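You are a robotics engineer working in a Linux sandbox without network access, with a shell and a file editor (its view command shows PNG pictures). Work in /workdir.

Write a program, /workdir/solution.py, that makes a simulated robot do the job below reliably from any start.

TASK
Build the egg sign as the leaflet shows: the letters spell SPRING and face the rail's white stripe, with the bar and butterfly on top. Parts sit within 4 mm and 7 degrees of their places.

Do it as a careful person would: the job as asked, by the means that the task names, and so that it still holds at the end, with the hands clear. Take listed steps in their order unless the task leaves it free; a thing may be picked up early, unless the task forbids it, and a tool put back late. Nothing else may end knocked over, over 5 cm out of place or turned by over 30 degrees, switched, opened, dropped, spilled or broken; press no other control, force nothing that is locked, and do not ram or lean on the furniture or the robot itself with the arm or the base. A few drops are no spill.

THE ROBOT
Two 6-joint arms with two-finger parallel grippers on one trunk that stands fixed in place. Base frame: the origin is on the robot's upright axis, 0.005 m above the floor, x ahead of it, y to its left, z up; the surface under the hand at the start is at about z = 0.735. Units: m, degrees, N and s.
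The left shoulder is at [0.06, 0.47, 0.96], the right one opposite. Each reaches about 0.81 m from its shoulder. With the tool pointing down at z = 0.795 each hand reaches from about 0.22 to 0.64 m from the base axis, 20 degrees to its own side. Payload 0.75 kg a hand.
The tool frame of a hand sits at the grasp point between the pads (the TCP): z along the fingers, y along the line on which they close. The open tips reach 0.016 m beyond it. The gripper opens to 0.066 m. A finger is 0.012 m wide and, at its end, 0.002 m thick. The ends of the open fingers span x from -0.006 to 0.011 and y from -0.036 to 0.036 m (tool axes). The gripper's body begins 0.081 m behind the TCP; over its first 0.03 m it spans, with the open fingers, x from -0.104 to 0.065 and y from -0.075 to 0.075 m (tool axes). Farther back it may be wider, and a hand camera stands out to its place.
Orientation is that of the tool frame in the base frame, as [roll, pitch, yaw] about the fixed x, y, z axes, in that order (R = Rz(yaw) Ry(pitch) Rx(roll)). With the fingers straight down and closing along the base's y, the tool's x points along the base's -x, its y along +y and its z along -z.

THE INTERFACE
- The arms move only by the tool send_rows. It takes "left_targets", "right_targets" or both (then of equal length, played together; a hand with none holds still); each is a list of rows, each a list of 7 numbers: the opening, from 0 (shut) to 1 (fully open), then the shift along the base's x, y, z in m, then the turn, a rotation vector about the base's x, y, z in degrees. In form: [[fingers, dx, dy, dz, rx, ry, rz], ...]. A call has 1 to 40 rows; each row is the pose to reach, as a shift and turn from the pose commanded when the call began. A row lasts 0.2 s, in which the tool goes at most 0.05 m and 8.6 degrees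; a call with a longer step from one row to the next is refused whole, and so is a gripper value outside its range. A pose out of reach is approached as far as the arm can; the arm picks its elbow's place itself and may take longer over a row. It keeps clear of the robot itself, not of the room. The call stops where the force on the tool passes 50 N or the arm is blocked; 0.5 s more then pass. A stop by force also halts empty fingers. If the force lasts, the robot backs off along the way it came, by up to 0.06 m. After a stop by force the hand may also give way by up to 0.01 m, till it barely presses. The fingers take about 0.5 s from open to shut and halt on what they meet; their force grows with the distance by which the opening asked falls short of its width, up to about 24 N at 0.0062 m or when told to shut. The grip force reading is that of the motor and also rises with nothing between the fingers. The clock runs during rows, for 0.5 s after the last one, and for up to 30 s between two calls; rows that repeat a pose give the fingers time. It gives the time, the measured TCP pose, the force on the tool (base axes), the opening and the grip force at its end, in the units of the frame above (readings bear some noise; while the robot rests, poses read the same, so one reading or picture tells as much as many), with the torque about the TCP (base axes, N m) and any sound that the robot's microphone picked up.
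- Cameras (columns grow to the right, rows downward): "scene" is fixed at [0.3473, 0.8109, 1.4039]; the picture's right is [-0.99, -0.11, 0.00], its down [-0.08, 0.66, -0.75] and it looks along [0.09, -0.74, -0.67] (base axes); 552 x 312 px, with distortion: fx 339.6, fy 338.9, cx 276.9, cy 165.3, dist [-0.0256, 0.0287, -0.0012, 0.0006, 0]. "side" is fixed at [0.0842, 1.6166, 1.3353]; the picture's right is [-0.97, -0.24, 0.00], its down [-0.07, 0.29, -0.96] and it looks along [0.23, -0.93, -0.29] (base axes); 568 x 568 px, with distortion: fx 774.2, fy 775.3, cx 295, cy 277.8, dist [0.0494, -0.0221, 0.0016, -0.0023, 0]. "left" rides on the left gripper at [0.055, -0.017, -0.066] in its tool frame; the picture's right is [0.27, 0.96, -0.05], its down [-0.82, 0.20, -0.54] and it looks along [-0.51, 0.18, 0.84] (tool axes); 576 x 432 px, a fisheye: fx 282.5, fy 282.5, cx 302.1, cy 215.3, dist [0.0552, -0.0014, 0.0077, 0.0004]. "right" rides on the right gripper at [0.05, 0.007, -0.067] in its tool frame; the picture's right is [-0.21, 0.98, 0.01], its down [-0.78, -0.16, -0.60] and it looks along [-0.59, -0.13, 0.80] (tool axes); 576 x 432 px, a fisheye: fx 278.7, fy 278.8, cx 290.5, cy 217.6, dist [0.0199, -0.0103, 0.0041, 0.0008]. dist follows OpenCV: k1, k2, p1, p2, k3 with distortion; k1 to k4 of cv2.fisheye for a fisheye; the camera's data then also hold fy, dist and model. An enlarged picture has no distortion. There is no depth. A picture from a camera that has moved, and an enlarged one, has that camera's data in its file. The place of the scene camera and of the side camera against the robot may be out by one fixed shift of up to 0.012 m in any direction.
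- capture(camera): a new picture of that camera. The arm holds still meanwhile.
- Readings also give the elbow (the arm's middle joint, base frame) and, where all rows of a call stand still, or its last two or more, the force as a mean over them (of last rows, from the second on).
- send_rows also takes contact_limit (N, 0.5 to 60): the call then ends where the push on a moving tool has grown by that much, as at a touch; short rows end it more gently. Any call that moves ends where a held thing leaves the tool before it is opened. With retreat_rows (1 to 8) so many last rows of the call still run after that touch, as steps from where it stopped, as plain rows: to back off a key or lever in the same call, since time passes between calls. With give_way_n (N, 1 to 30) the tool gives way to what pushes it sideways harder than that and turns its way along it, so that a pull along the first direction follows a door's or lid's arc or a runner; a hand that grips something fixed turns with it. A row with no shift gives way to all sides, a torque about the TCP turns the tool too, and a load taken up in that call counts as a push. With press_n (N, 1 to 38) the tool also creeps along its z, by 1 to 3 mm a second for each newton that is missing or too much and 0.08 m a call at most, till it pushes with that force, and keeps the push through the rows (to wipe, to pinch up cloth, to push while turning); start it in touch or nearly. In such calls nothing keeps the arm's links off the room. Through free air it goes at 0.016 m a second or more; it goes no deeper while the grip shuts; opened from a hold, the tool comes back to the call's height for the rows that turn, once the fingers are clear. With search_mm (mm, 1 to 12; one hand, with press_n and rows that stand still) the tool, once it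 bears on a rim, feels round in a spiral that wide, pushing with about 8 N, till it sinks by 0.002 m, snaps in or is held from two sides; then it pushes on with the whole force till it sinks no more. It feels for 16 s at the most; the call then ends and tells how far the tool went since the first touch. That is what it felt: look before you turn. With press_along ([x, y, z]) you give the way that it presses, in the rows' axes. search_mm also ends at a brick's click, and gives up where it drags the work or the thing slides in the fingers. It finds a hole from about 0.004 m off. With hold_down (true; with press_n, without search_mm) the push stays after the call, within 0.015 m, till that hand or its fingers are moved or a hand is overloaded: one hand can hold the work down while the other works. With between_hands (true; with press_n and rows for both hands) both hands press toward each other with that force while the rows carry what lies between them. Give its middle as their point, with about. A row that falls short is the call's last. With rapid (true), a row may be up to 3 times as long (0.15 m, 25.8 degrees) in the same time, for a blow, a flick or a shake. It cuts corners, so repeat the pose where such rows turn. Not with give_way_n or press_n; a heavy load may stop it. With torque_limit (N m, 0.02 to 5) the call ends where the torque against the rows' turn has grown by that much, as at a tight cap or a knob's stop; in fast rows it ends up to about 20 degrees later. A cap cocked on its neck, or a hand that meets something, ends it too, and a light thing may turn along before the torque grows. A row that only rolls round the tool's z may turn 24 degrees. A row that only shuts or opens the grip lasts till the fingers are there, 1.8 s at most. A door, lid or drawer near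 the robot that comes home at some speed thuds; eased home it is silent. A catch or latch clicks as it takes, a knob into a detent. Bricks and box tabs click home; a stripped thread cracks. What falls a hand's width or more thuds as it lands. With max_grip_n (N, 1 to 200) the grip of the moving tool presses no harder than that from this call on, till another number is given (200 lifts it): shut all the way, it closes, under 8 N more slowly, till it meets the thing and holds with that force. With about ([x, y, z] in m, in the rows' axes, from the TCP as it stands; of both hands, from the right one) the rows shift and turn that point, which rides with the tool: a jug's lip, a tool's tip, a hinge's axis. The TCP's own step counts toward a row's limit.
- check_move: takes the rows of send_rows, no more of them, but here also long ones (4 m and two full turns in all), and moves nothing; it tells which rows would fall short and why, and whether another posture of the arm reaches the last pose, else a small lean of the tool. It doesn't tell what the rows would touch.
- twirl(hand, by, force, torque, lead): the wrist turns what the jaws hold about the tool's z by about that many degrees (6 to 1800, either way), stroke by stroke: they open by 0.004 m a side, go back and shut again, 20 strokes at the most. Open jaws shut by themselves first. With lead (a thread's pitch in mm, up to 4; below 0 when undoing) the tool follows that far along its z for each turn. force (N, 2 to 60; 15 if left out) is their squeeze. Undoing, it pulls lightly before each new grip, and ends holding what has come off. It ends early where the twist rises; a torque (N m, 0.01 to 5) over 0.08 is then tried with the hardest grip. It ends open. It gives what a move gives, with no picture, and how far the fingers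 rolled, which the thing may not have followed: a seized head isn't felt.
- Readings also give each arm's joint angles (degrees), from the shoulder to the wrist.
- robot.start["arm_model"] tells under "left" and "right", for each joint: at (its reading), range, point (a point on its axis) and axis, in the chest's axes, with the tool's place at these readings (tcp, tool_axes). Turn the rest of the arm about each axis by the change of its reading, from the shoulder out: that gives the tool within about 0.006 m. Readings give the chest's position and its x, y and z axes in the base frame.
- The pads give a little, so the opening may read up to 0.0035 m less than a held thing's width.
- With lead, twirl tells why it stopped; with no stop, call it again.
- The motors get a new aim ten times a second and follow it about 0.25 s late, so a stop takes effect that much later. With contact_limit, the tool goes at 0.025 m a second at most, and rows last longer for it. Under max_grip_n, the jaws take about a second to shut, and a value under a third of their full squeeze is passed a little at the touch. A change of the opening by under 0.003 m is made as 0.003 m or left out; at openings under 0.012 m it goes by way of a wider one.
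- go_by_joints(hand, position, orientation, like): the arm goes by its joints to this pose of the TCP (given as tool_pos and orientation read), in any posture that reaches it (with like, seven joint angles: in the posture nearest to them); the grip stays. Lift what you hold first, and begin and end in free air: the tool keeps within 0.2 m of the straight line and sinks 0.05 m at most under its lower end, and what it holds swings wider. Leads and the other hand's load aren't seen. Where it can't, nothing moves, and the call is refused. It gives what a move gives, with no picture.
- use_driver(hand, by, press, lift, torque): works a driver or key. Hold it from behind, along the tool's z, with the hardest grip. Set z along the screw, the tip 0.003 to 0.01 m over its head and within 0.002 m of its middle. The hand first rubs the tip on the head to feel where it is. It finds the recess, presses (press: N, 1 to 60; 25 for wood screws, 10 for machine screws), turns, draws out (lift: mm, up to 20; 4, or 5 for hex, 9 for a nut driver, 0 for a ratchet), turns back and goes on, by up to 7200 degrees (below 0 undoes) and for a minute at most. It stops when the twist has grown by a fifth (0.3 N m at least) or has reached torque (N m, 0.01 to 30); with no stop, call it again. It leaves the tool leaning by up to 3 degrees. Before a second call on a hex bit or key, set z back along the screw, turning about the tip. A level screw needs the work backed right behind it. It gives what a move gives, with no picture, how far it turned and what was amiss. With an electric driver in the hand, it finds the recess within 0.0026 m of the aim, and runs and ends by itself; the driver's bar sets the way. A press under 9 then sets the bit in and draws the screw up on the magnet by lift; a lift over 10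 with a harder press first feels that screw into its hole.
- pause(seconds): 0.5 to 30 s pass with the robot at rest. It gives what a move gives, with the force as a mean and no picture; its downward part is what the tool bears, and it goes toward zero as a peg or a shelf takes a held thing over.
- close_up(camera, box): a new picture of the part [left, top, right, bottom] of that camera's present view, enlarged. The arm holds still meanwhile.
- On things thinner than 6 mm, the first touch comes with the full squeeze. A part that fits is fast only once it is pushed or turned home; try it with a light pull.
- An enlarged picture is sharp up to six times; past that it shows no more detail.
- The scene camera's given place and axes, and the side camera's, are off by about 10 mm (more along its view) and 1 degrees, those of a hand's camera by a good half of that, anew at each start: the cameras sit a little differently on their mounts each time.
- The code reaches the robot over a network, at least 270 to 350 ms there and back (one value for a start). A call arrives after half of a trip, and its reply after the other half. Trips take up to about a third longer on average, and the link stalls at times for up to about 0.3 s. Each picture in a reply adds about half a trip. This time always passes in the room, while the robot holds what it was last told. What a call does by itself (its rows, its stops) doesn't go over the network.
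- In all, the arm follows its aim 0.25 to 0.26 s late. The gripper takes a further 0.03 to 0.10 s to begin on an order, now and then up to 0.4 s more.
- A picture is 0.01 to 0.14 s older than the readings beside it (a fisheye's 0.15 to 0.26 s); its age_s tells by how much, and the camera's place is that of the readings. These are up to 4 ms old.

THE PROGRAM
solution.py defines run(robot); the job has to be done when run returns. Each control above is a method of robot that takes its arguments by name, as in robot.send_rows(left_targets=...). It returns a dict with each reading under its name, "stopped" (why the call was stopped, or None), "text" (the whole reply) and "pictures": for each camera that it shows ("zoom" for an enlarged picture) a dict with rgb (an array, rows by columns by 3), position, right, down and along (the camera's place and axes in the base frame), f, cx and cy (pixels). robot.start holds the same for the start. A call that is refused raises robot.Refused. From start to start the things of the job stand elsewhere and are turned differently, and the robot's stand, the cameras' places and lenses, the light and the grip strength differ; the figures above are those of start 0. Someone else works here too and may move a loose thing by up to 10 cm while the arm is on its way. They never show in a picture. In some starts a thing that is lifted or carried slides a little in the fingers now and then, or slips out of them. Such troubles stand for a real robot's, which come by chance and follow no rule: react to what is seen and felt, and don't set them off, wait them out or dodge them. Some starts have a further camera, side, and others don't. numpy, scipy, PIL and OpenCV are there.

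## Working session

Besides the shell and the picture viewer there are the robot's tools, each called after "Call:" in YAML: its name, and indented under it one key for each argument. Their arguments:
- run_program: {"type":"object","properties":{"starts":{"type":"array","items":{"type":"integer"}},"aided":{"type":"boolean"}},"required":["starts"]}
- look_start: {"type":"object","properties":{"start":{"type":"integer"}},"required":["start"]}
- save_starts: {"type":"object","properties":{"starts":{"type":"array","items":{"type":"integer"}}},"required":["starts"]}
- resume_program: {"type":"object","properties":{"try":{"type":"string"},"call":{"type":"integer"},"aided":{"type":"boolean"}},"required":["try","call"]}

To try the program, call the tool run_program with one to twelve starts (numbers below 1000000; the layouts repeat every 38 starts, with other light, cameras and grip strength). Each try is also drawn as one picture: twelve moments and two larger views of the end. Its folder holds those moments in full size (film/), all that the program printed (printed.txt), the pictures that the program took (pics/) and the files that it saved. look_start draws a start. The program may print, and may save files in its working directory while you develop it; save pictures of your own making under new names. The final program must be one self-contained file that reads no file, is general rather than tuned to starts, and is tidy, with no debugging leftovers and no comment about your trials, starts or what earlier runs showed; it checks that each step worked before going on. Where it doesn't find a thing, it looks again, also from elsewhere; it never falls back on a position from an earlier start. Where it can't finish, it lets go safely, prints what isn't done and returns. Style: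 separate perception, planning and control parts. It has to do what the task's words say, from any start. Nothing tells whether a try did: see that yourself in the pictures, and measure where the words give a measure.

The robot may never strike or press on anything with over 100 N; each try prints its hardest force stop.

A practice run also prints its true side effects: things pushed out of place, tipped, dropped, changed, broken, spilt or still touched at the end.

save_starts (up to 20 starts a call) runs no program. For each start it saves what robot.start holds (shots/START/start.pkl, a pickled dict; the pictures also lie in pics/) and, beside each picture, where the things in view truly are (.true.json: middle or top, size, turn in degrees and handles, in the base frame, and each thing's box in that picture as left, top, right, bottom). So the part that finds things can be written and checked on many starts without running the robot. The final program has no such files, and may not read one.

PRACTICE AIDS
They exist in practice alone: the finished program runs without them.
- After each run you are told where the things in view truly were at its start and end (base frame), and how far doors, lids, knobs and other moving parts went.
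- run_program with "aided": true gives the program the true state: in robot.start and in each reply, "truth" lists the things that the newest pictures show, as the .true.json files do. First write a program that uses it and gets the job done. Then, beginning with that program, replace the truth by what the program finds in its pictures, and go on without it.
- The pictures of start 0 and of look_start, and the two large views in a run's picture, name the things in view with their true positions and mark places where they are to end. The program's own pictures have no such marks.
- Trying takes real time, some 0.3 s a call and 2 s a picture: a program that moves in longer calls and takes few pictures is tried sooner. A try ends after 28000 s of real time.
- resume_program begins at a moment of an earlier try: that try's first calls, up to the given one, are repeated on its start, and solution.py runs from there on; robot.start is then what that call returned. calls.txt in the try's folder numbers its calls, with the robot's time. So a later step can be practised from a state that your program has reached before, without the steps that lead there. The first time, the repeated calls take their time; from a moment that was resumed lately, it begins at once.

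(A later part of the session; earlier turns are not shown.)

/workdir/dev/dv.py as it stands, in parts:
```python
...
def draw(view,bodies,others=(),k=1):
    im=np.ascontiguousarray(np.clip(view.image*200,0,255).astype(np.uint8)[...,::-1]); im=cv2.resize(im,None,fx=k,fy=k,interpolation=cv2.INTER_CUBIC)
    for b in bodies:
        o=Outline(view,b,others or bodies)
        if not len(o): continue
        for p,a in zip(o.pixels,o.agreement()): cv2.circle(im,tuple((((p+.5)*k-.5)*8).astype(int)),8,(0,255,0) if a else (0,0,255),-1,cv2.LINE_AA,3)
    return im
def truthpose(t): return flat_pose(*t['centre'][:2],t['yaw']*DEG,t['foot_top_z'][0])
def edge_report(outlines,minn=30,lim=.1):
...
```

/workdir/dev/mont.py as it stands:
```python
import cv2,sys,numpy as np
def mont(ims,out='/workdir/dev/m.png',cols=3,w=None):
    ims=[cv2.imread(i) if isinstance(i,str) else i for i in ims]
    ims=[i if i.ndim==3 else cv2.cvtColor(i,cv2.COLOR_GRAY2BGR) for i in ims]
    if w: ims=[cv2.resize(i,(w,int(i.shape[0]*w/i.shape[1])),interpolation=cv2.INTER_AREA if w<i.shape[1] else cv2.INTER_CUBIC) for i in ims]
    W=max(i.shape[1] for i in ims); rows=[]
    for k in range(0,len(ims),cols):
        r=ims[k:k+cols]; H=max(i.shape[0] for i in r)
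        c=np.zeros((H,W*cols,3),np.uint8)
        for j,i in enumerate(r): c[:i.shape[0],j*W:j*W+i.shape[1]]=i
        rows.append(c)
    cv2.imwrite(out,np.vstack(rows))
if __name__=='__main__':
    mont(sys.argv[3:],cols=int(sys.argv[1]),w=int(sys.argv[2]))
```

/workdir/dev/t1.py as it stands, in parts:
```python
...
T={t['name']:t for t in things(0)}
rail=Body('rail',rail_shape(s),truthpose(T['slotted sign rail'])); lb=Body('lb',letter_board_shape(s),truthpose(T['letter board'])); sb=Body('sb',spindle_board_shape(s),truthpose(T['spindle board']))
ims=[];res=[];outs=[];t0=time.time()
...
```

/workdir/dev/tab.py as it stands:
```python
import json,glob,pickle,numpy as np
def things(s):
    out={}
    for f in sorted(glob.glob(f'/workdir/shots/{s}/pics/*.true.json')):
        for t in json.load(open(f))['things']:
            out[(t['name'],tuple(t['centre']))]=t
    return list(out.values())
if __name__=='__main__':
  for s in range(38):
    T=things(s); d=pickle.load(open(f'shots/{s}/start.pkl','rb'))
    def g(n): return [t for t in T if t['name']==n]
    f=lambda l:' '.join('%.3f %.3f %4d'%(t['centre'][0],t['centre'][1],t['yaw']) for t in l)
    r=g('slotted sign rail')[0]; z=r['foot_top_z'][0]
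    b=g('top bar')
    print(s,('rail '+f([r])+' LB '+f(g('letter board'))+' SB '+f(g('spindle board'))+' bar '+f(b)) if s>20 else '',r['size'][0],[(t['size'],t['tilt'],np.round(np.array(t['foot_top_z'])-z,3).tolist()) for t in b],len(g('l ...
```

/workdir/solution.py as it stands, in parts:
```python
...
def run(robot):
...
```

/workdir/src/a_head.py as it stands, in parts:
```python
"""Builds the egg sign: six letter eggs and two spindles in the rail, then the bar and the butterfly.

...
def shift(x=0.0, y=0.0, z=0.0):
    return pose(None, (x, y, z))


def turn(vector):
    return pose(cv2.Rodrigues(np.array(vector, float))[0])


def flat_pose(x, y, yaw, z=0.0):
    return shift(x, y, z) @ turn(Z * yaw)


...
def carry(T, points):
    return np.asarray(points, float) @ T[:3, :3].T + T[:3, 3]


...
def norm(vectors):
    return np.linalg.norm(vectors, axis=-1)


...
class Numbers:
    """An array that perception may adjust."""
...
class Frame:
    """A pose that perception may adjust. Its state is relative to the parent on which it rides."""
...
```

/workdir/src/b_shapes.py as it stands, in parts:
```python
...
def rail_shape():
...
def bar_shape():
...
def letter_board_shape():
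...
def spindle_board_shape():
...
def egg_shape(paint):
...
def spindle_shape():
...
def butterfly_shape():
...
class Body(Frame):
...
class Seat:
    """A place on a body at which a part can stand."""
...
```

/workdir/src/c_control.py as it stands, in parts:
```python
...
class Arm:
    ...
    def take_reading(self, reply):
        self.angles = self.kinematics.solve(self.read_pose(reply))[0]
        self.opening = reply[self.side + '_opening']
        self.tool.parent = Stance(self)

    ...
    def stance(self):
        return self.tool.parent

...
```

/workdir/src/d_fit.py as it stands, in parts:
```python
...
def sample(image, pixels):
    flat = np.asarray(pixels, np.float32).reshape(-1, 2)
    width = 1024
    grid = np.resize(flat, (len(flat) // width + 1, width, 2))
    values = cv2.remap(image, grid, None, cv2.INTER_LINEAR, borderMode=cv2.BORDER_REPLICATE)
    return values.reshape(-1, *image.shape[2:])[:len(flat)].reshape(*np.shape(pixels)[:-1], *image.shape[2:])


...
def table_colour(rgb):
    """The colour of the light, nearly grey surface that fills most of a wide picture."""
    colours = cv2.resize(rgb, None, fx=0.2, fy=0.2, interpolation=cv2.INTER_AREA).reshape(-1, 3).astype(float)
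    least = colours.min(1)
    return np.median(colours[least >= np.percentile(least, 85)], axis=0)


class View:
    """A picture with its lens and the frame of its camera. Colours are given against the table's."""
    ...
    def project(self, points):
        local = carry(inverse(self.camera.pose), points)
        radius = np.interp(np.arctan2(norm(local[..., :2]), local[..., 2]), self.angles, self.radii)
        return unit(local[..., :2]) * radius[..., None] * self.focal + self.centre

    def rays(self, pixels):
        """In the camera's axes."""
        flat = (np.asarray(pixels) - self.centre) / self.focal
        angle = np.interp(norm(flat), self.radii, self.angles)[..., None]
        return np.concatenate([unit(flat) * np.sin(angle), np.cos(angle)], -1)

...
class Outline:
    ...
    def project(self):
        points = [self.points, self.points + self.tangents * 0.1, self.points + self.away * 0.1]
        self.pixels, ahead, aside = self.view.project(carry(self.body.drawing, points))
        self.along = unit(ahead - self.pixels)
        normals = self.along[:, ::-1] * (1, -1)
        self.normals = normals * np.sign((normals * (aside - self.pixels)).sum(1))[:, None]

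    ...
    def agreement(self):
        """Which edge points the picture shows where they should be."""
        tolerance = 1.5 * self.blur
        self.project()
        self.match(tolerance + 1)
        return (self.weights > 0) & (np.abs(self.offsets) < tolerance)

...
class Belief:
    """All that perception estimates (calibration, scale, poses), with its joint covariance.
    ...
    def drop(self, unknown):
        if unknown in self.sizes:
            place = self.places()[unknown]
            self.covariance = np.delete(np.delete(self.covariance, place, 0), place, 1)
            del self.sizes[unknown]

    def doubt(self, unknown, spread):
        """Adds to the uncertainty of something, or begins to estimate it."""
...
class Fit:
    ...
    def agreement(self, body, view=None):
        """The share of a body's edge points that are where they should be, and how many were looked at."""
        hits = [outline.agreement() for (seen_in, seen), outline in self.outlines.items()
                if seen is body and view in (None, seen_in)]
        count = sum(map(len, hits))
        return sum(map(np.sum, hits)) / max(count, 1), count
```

View /workdir/dev/m.png

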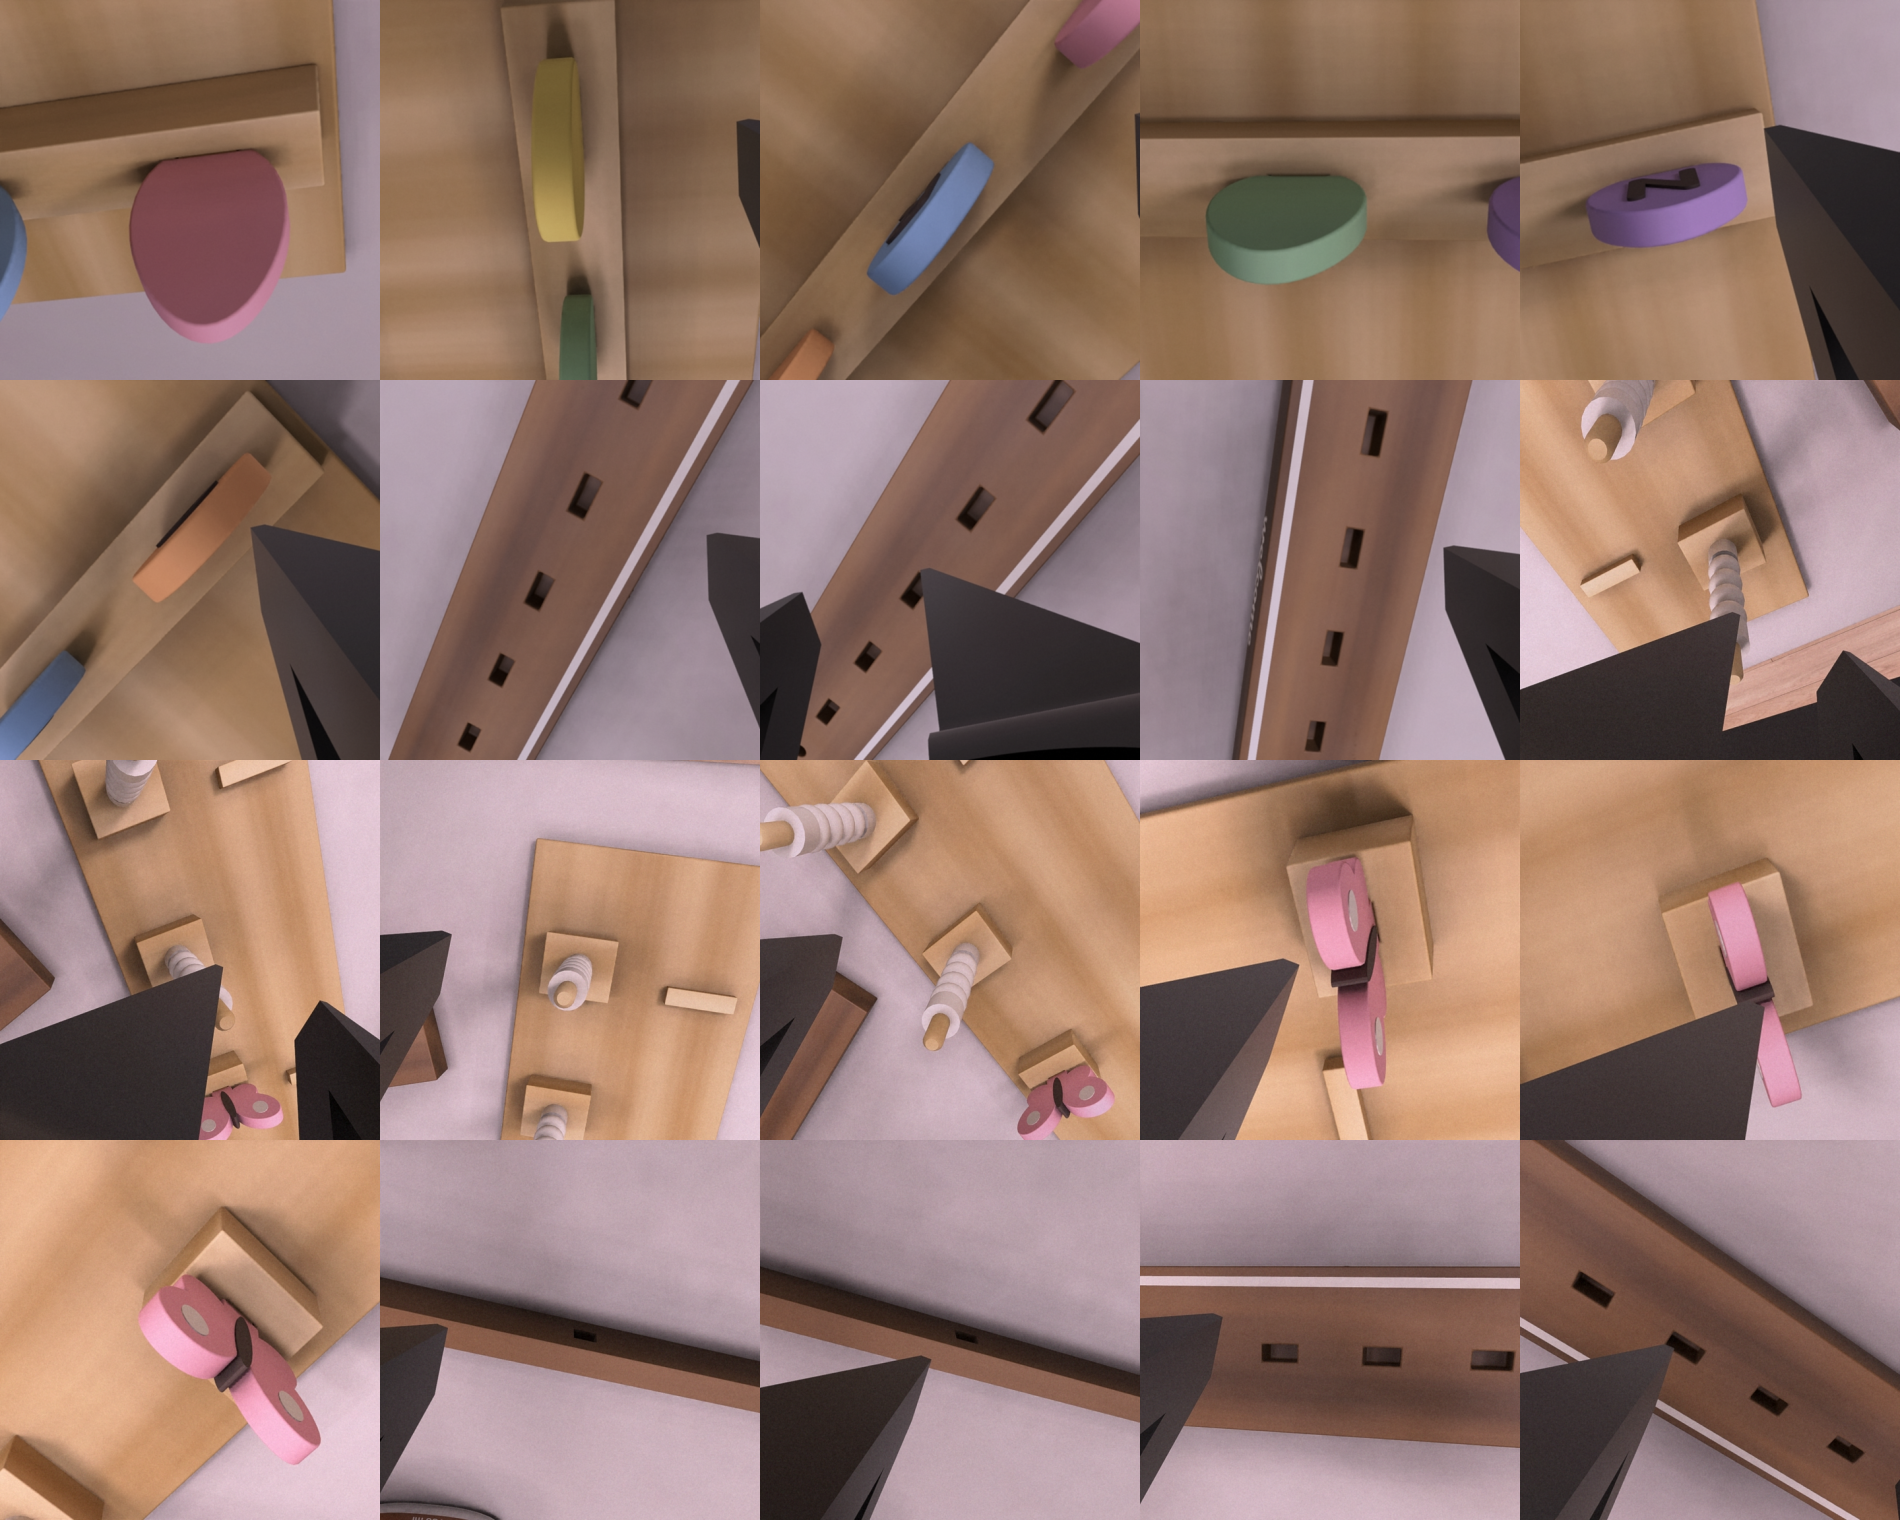

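```bash
cd /workdir/dev; cat > ds.py <<'E'
from dv import *
class FakeRobot:
    def __init__(s,start): s.start=start
def load(n,d='009'):
    L=pickle.load(open(f'/workdir/runs/{d}_start{n}/log.pkl','rb')); st=pickle.load(open(f'/workdir/shots/{n}/start.pkl','rb'))
    arms={h:Arm(FakeRobot(st),h) for h in('left','right')}
    TR={}
    for t in things(n): TR.setdefault(t['name'],[]).append(t)
    for l in L:
        for t in l['truth'] or []:
            if not any(norm(np.subtract(t['centre'],u['centre']))<.01 for u in TR.get(t['name'],[])): TR.setdefault(t['name'],[]).append(t)
    full=[l for l in L if l['tag']=='full']; zw=table_colour(full[0]['pic']['rgb']) if full else None
    V=[]
    for l in L:
        if l['cam'] not in arms: continue
        a=arms[l['cam']]
        if l['tag']!='z': a.take_reading(l['read'])
        if l['tag']=='z':
            raw=V[-1]; v=View(l['pic'],a.stance.camera,np.ones(3)*255.)
            g=np.stack(np.meshgrid(*[np.linspace(20,min(v.size)-20,20)]*2),-1).reshape(-1,2)
            p=raw.project(carry(v.camera.pose,v.rays(g))); A=sample(v.image,g)*255; B=sample(raw.image,p); ok=B.mean(1)>.3
            v=View(l['pic'],a.stance.camera,np.median(A[ok]/B[ok],0))
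        else: v=View(l['pic'],a.stance.camera)
        v.covers=a.stance.bodies; v.stance=a.stance; v.tag=l['tag']; v.arm=a; v.pic=l['pic']; V.append(v)
    return arms,TR,V
def world(arms,TR):
    B=Belief(); s=TR['slotted sign rail'][0]['size'][0]/.34; scale=Numbers([s]); z=TR['slotted sign rail'][0]['foot_top_z'][0]
    table=Frame(shift(z=z)); B.doubt(table,[0,0,.001,0,0,0]); B.doubt(scale,[.002]); bodies=[]
    def flat(name,shape):
        t=TR[name][0]; b=Body(name,shape,scale,flat_pose(*t['centre'][:2],t['yaw']*DEG),table); B.doubt(b,[.002,.002,0,0,0,.01]); bodies.append(b); return b
    rail=flat('slotted sign rail',rail_shape()); lb=flat('letter board',letter_board_shape()); sb=flat('spindle board',spindle_board_shape())
    def seated(name,shape,board,p):
        b=Body(name,shape,scale,None,Seat(board,p)); B.doubt(b,[.001,.001,.0005,.02,.02,.05]); bodies.append(b)
    for p in EGG_SEATS: seated('egg',egg_shape('any'),lb,p)
    for p in SPINDLE_SEATS: seated('spindle',spindle_shape(),sb,p)
    seated('butterfly',butterfly_shape(),sb,BUTTERFLY_SEAT)
    t=TR['top bar'][0]; b=Body('bar',bar_shape(),scale,flat_pose(*t['centre'][:2],t['yaw']*DEG,t['centre'][2])@turn(X*(90*DEG if t['tilt']==90 else 0))); B.doubt(b,[.002,.002,.002,.08,.05,.02]); bodies.append(b)
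    for a in arms.values():
        B.doubt(a.errors,np.r_[2,2,2,5,4,6,0,.8,.8,.5,.5,0]*DEG); B.doubt(a.mount,np.r_[[.004]*3,[.8*DEG]*3])
    return B,bodies,scale,table
E
cat > t5.py <<'E'
from ds import *
n=int(sys.argv[1]); arms,TR,V=load(n); B,bodies,scale,table=world(arms,TR)
print([(t['name'],t['yaw']) for k in ('wooden butterfly','spindle board') for t in TR[k]])
for i,v in enumerate(V):
    t=time.time()
    if v.stance not in B.sizes: B.doubt(v.stance,np.r_[[.0004]*3,[.1*DEG]*3])
    f=Fit(B,[(v,b) for b in bodies],bodies).run()
    print(i,v.tag,'%.2fs'%(time.time()-t),(v.arm.errors.state[:6]/DEG).round(1),(v.stance.state[:3,3]/MM).round(1),' '.join('%s %.2f/%d'%(b.name[:2],*f.agreement(b)) for b in bodies if f.agreement(b)[1]>20))
    if i+1==len(V) or V[i+1].stance is not v.stance: B.drop(v.stance)
mont([draw(v,bodies+v.stance.fingers) for v in V if v.tag=='survey'],cols=4,w=480)
E
python t5.py 3
```

```text
[('wooden butterfly', 91.0), ('spindle board', -89.0)]
0 survey 0.18s [-1.6  0.2 -0.2  3.5 -1.6  5. ] [-0. -0.  0.] sl 1.00/54 le 0.42/102
1 survey 0.13s [-0.8  0.1 -0.1  3.2 -1.8  5.7] [ 0.   0.1 -0. ] sl 0.96/129 le 0.56/90 sp 0.74/35 sp 0.86/37 sp 0.65/34
2 survey 0.16s [-0.8 -0.1  0.   3.1 -0.5  5.7] [0. 0. 0.] le 0.47/91
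3 survey 0.10s [-0.9 -0.4  0.2  3.2 -0.6  5.6] [-0.1 -0.1  0. ] le 0.54/141
4 near 0.15s [-0.8 -0.4 -0.1  3.2 -0.6  5.7] [-0.   0.1 -0. ] sl 0.98/57 le 0.46/114 eg 0.97/34 eg 0.97/31 eg 0.92/25 eg 0.89/28 eg 0.96/26
5 z 0.08s [-0.9 -0.3 -0.1  3.2 -0.7  5.6] [-0.   0.1  0. ] le 0.60/118 eg 0.96/137 eg 0.95/41
6 near 0.14s [-0.9 -0.4  0.1  3.2 -0.7  5.6] [0.2 0.  0.1] sl 0.79/86 le 0.43/91 sp 0.83/36 eg 1.00/22 eg 0.96/28 eg 1.00/29 eg 0.91/22 eg 0.96/27
7 z 0.07s [-0.9 -0.4  0.1  3.2 -0.7  5.6] [0.2 0.  0.2] le 0.15/34 eg 0.97/39 eg 0.97/101
8 near 0.10s [-0.9 -0.4  0.1  3.2 -0.7  5.5] [ 0.  -0.1  0. ] le 0.48/120 eg 1.00/22 eg 0.95/21 eg 1.00/21
9 z 0.08s [-0.9 -0.5  0.1  3.2 -0.7  5.5] [ 0.  -0.2  0.1] le 0.09/47 eg 0.95/40 eg 0.97/93 eg 1.00/22
10 near 0.10s [-0.9 -0.5  0.1  3.2 -0.7  5.5] [-0.1  0.  -0. ] le 0.40/92 eg 0.95/21 eg 0.90/21 eg 0.95/21 eg 0.95/21
11 z 0.07s [-0.9 -0.5  0.1  3.2 -0.7  5.6] [ 0.  -0.2  0.2] le 0.00/55 eg 0.83/35 eg 0.82/107
12 near 0.09s [-0.9 -0.5  0.1  3.2 -0.7  5.6] [-0.2  0.1 -0. ] le 0.63/75 eg 0.90/21 eg 1.00/21
13 z 0.06s [-0.9 -0.5  0.1  3.2 -0.7  5.6] [ 0. -0.  0.] le 0.39/23 eg 0.99/93
14 near 0.09s [-0.9 -0.5  0.1  3.2 -0.7  5.6] [-0.1  0.1  0. ] le 0.47/106 eg 1.00/22 eg 0.96/23 eg 0.87/23
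15 z 0.07s [-0.9 -0.5  0.1  3.2 -0.6  5.6] [0.  0.1 0.1] le 0.22/98 eg 0.85/48 eg 0.98/92
16 near 0.09s [-0.8 -0.4 -0.   3.2 -0.6  5.6] [-0.1  0.2 -0.1] sl 0.90/186 sp 0.83/63 sp 0.83/46
17 z 0.06s [-0.8 -0.4 -0.   3.2 -0.6  5.6] [ 0.   0.3 -0.2] sl 0.97/299
18 near 0.08s [-0.8 -0.4 -0.   3.2 -0.6  5.6] [-0.2  0.2 -0.2] sl 0.98/105 sp 0.69/36 bu 0.82/38
19 z 0.06s [-0.8 -0.4 -0.   3.2 -0.6  5.6] [-0.1  0.2 -0.2] sl 0.91/150
20 near 0.10s [-0.8 -0.4  0.   3.2 -0.7  5.6] [-0.  -0.3 -0.1] sl 0.99/164 le 0.57/46
21 z 0.06s [-0.8 -0.5  0.1  3.2 -0.7  5.6] [ 0.1 -0.5 -0.2] sl 0.95/230
22 survey 0.19s [-1.5  0.6 -0.5  1.7 -0.3  1.2] [-0. -0. -0.] sl 0.79/77 sp 0.36/80 sp 0.68/38 bu 0.40/43 ba 0.42/52
23 survey 0.11s [-0.6  2.  -2.   1.2  0.6  1.6] [-0.  -0.   0.1] sl 0.88/127 le 0.44/39 sp 0.32/66 sp 0.88/40 bu 0.29/42
24 survey 0.19s [-0.6  1.5 -1.8  1.2  1.6  1.4] [-0. -0.  0.] sl 0.70/57 le 0.50/38 sp 0.56/73 sp 0.65/26 sp 0.61/41 bu 0.87/31
25 survey 0.09s [-0.2  1.  -1.   0.9  1.   1.5] [-0.3 -0.   0. ] sp 0.35/98 sp 0.77/48 sp 0.51/47 bu 0.66/41 ba 0.42/53
26 near 0.11s [-0.2  1.1 -1.1  0.9  1.   1.5] [ 0.  -0.1 -0.1] sp 0.37/49 sp 0.62/26 sp 0.61/54 ba 0.29/21
27 z 0.07s [-0.1  1.  -0.9  0.9  0.9  1.5] [-0.  -0.2 -0. ] sp 0.23/69 sp 0.42/59 sp 0.38/98
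28 near 0.08s [-0.1  1.2 -1.2  0.8  1.1  1.5] [-0.1  0.1 -0. ] sp 0.33/48 sp 0.30/47 ba 0.02/41
29 z 0.07s [-0.1  1.3 -1.2  0.8  1.2  1.5] [-0.1  0.3  0.1] sp 0.42/65 sp 0.29/63
30 near 0.09s [-0.1  1.5 -1.2  0.8  1.2  1.5] [0.1 0.  0.1] sp 0.23/132 sp 0.36/45 sp 0.68/53 bu 0.45/58 ba 0.31/42
31 z 0.08s [-0.1  1.3 -1.2  0.8  1.2  1.5] [ 0.1 -0.1  0.1] sp 0.22/152 sp 0.25/116 sp 0.60/58
32 near 0.09s [-0.1  1.2 -0.9  0.9  1.   1.5] [ 0.2 -0.2  0. ] sp 0.39/102 sp 0.48/66 sp 0.73/66 bu 0.34/62 ba 0.03/32
33 z 0.09s [-0.1  1.3 -0.9  0.9  1.1  1.5] [ 0.1 -0.4 -0. ] sp 0.32/136 sp 0.24/131 sp 0.55/139 bu 0.16/128
34 near 0.08s [-0.1  1.2 -1.   0.9  1.2  1.5] [-0.1 -0.1  0.1] sp 0.36/101 sp 0.71/28 sp 0.53/72 bu 0.63/60
35 z 0.07s [-0.1  1.2 -1.   0.8  1.2  1.5] [-0.1 -0.2  0.1] sp 0.65/48 bu 0.46/238
36 near 0.07s [-0.1  1.3 -1.1  0.8  1.4  1.4] [0.2 0.3 0.1] sp 0.40/65 bu 0.39/28
37 z 0.10s [-0.1  1.3 -1.2  0.8  1.6  1.4] [0.5 0.5 0.1] sp 0.28/67 bu 0.66/116
38 near 0.10s [-0.1  1.1 -1.   0.8  1.4  1.3] [0.5 0.4 0.3] sl 0.60/78 sp 0.41/93 sp 0.67/27 sp 0.63/60 bu 0.67/60 ba 0.00/25
39 z 0.07s [-0.1  1.3 -0.9  0.7  1.3  1.4] [0.8 0.5 0.2] sp 0.23/105 bu 0.56/259
40 near 0.06s [-0.1  1.3 -1.   0.7  1.4  1.4] [-0.4  0.  -0.2] sp 0.00/37 ba 0.34/80
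41 z 0.08s [-0.1  1.3 -1.1  0.7  1.4  1.4] [-0.4  0.  -0.2] ba 0.35/86
42 near 0.06s [-0.   1.3 -1.1  0.7  1.4  1.4] [-0.4  0.  -0.2] sp 0.00/37 ba 0.35/82
43 z 0.08s [-0.   1.4 -1.1  0.7  1.4  1.4] [-0.4  0.  -0.2] ba 0.38/91
44 near 0.08s [-0.1  1.4 -1.1  0.7  1.2  1.4] [ 0.1 -0.1  0. ] sl 0.93/187
45 z 0.06s [-0.1  1.4 -1.1  0.7  1.2  1.4] [ 0.2 -0.2 -0. ] sl 1.00/230
46 near 0.08s [ 0.   1.2 -1.   0.7  1.1  1.4] [0.6 0.3 0.3] sl 0.56/133 le 0.62/21
47 z 0.06s [ 0.1  1.  -0.9  0.7  1.1  1.4] [0.9 0.4 0.4] sl 0.91/182
48 full 0.13s [-0.7 -0.4 -0.   3.2 -0.7  5.6] [-0.  0. -0.] sl 0.72/85 le 0.31/84 sp 0.13/30 sp 0.15/33 sp 0.00/32
```

View /workdir/dev/m.png

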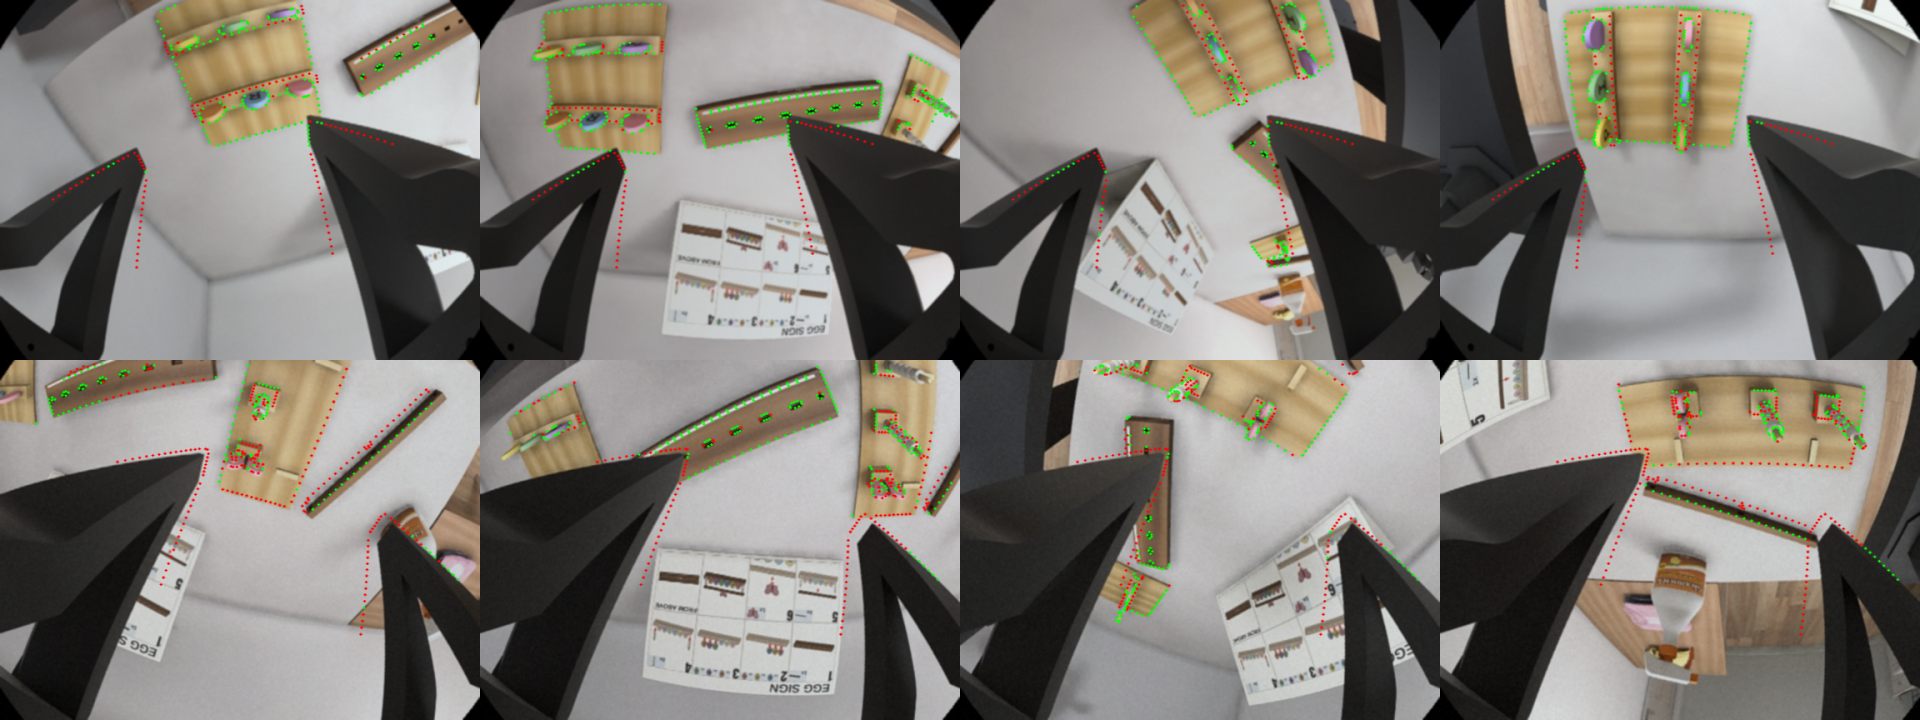

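```bash
cd /workdir/dev; ls; cat > v2.py <<'E'
from ds import *
ims=[]
for n in (1,10,26,33):
    L=pickle.load(open(f'../runs/009_start{n}/log.pkl','rb'))
    for h in('left','right'):
        c=[l for l in L if l['tag']=='near' and l['cam']==h]
        l=sorted(c,key=lambda l:abs(l['read'][h+'_opening']-(.04 if n<20 else .02)))[0]
        im=(l['pic']['rgb']/255.)**.5*255
        ims.append(im.astype(np.uint8)[...,::-1])
mont(ims,cols=4,w=480)
E
python v2.py
```

```text
__pycache__
ds.py
dv.py
m.png
m0.png
m1.png
mont.py
res8.pkl
t1.py
t2.py
t3.py
t4.py
t5.py
tab.py
top.py
v1.py
xl.py
```

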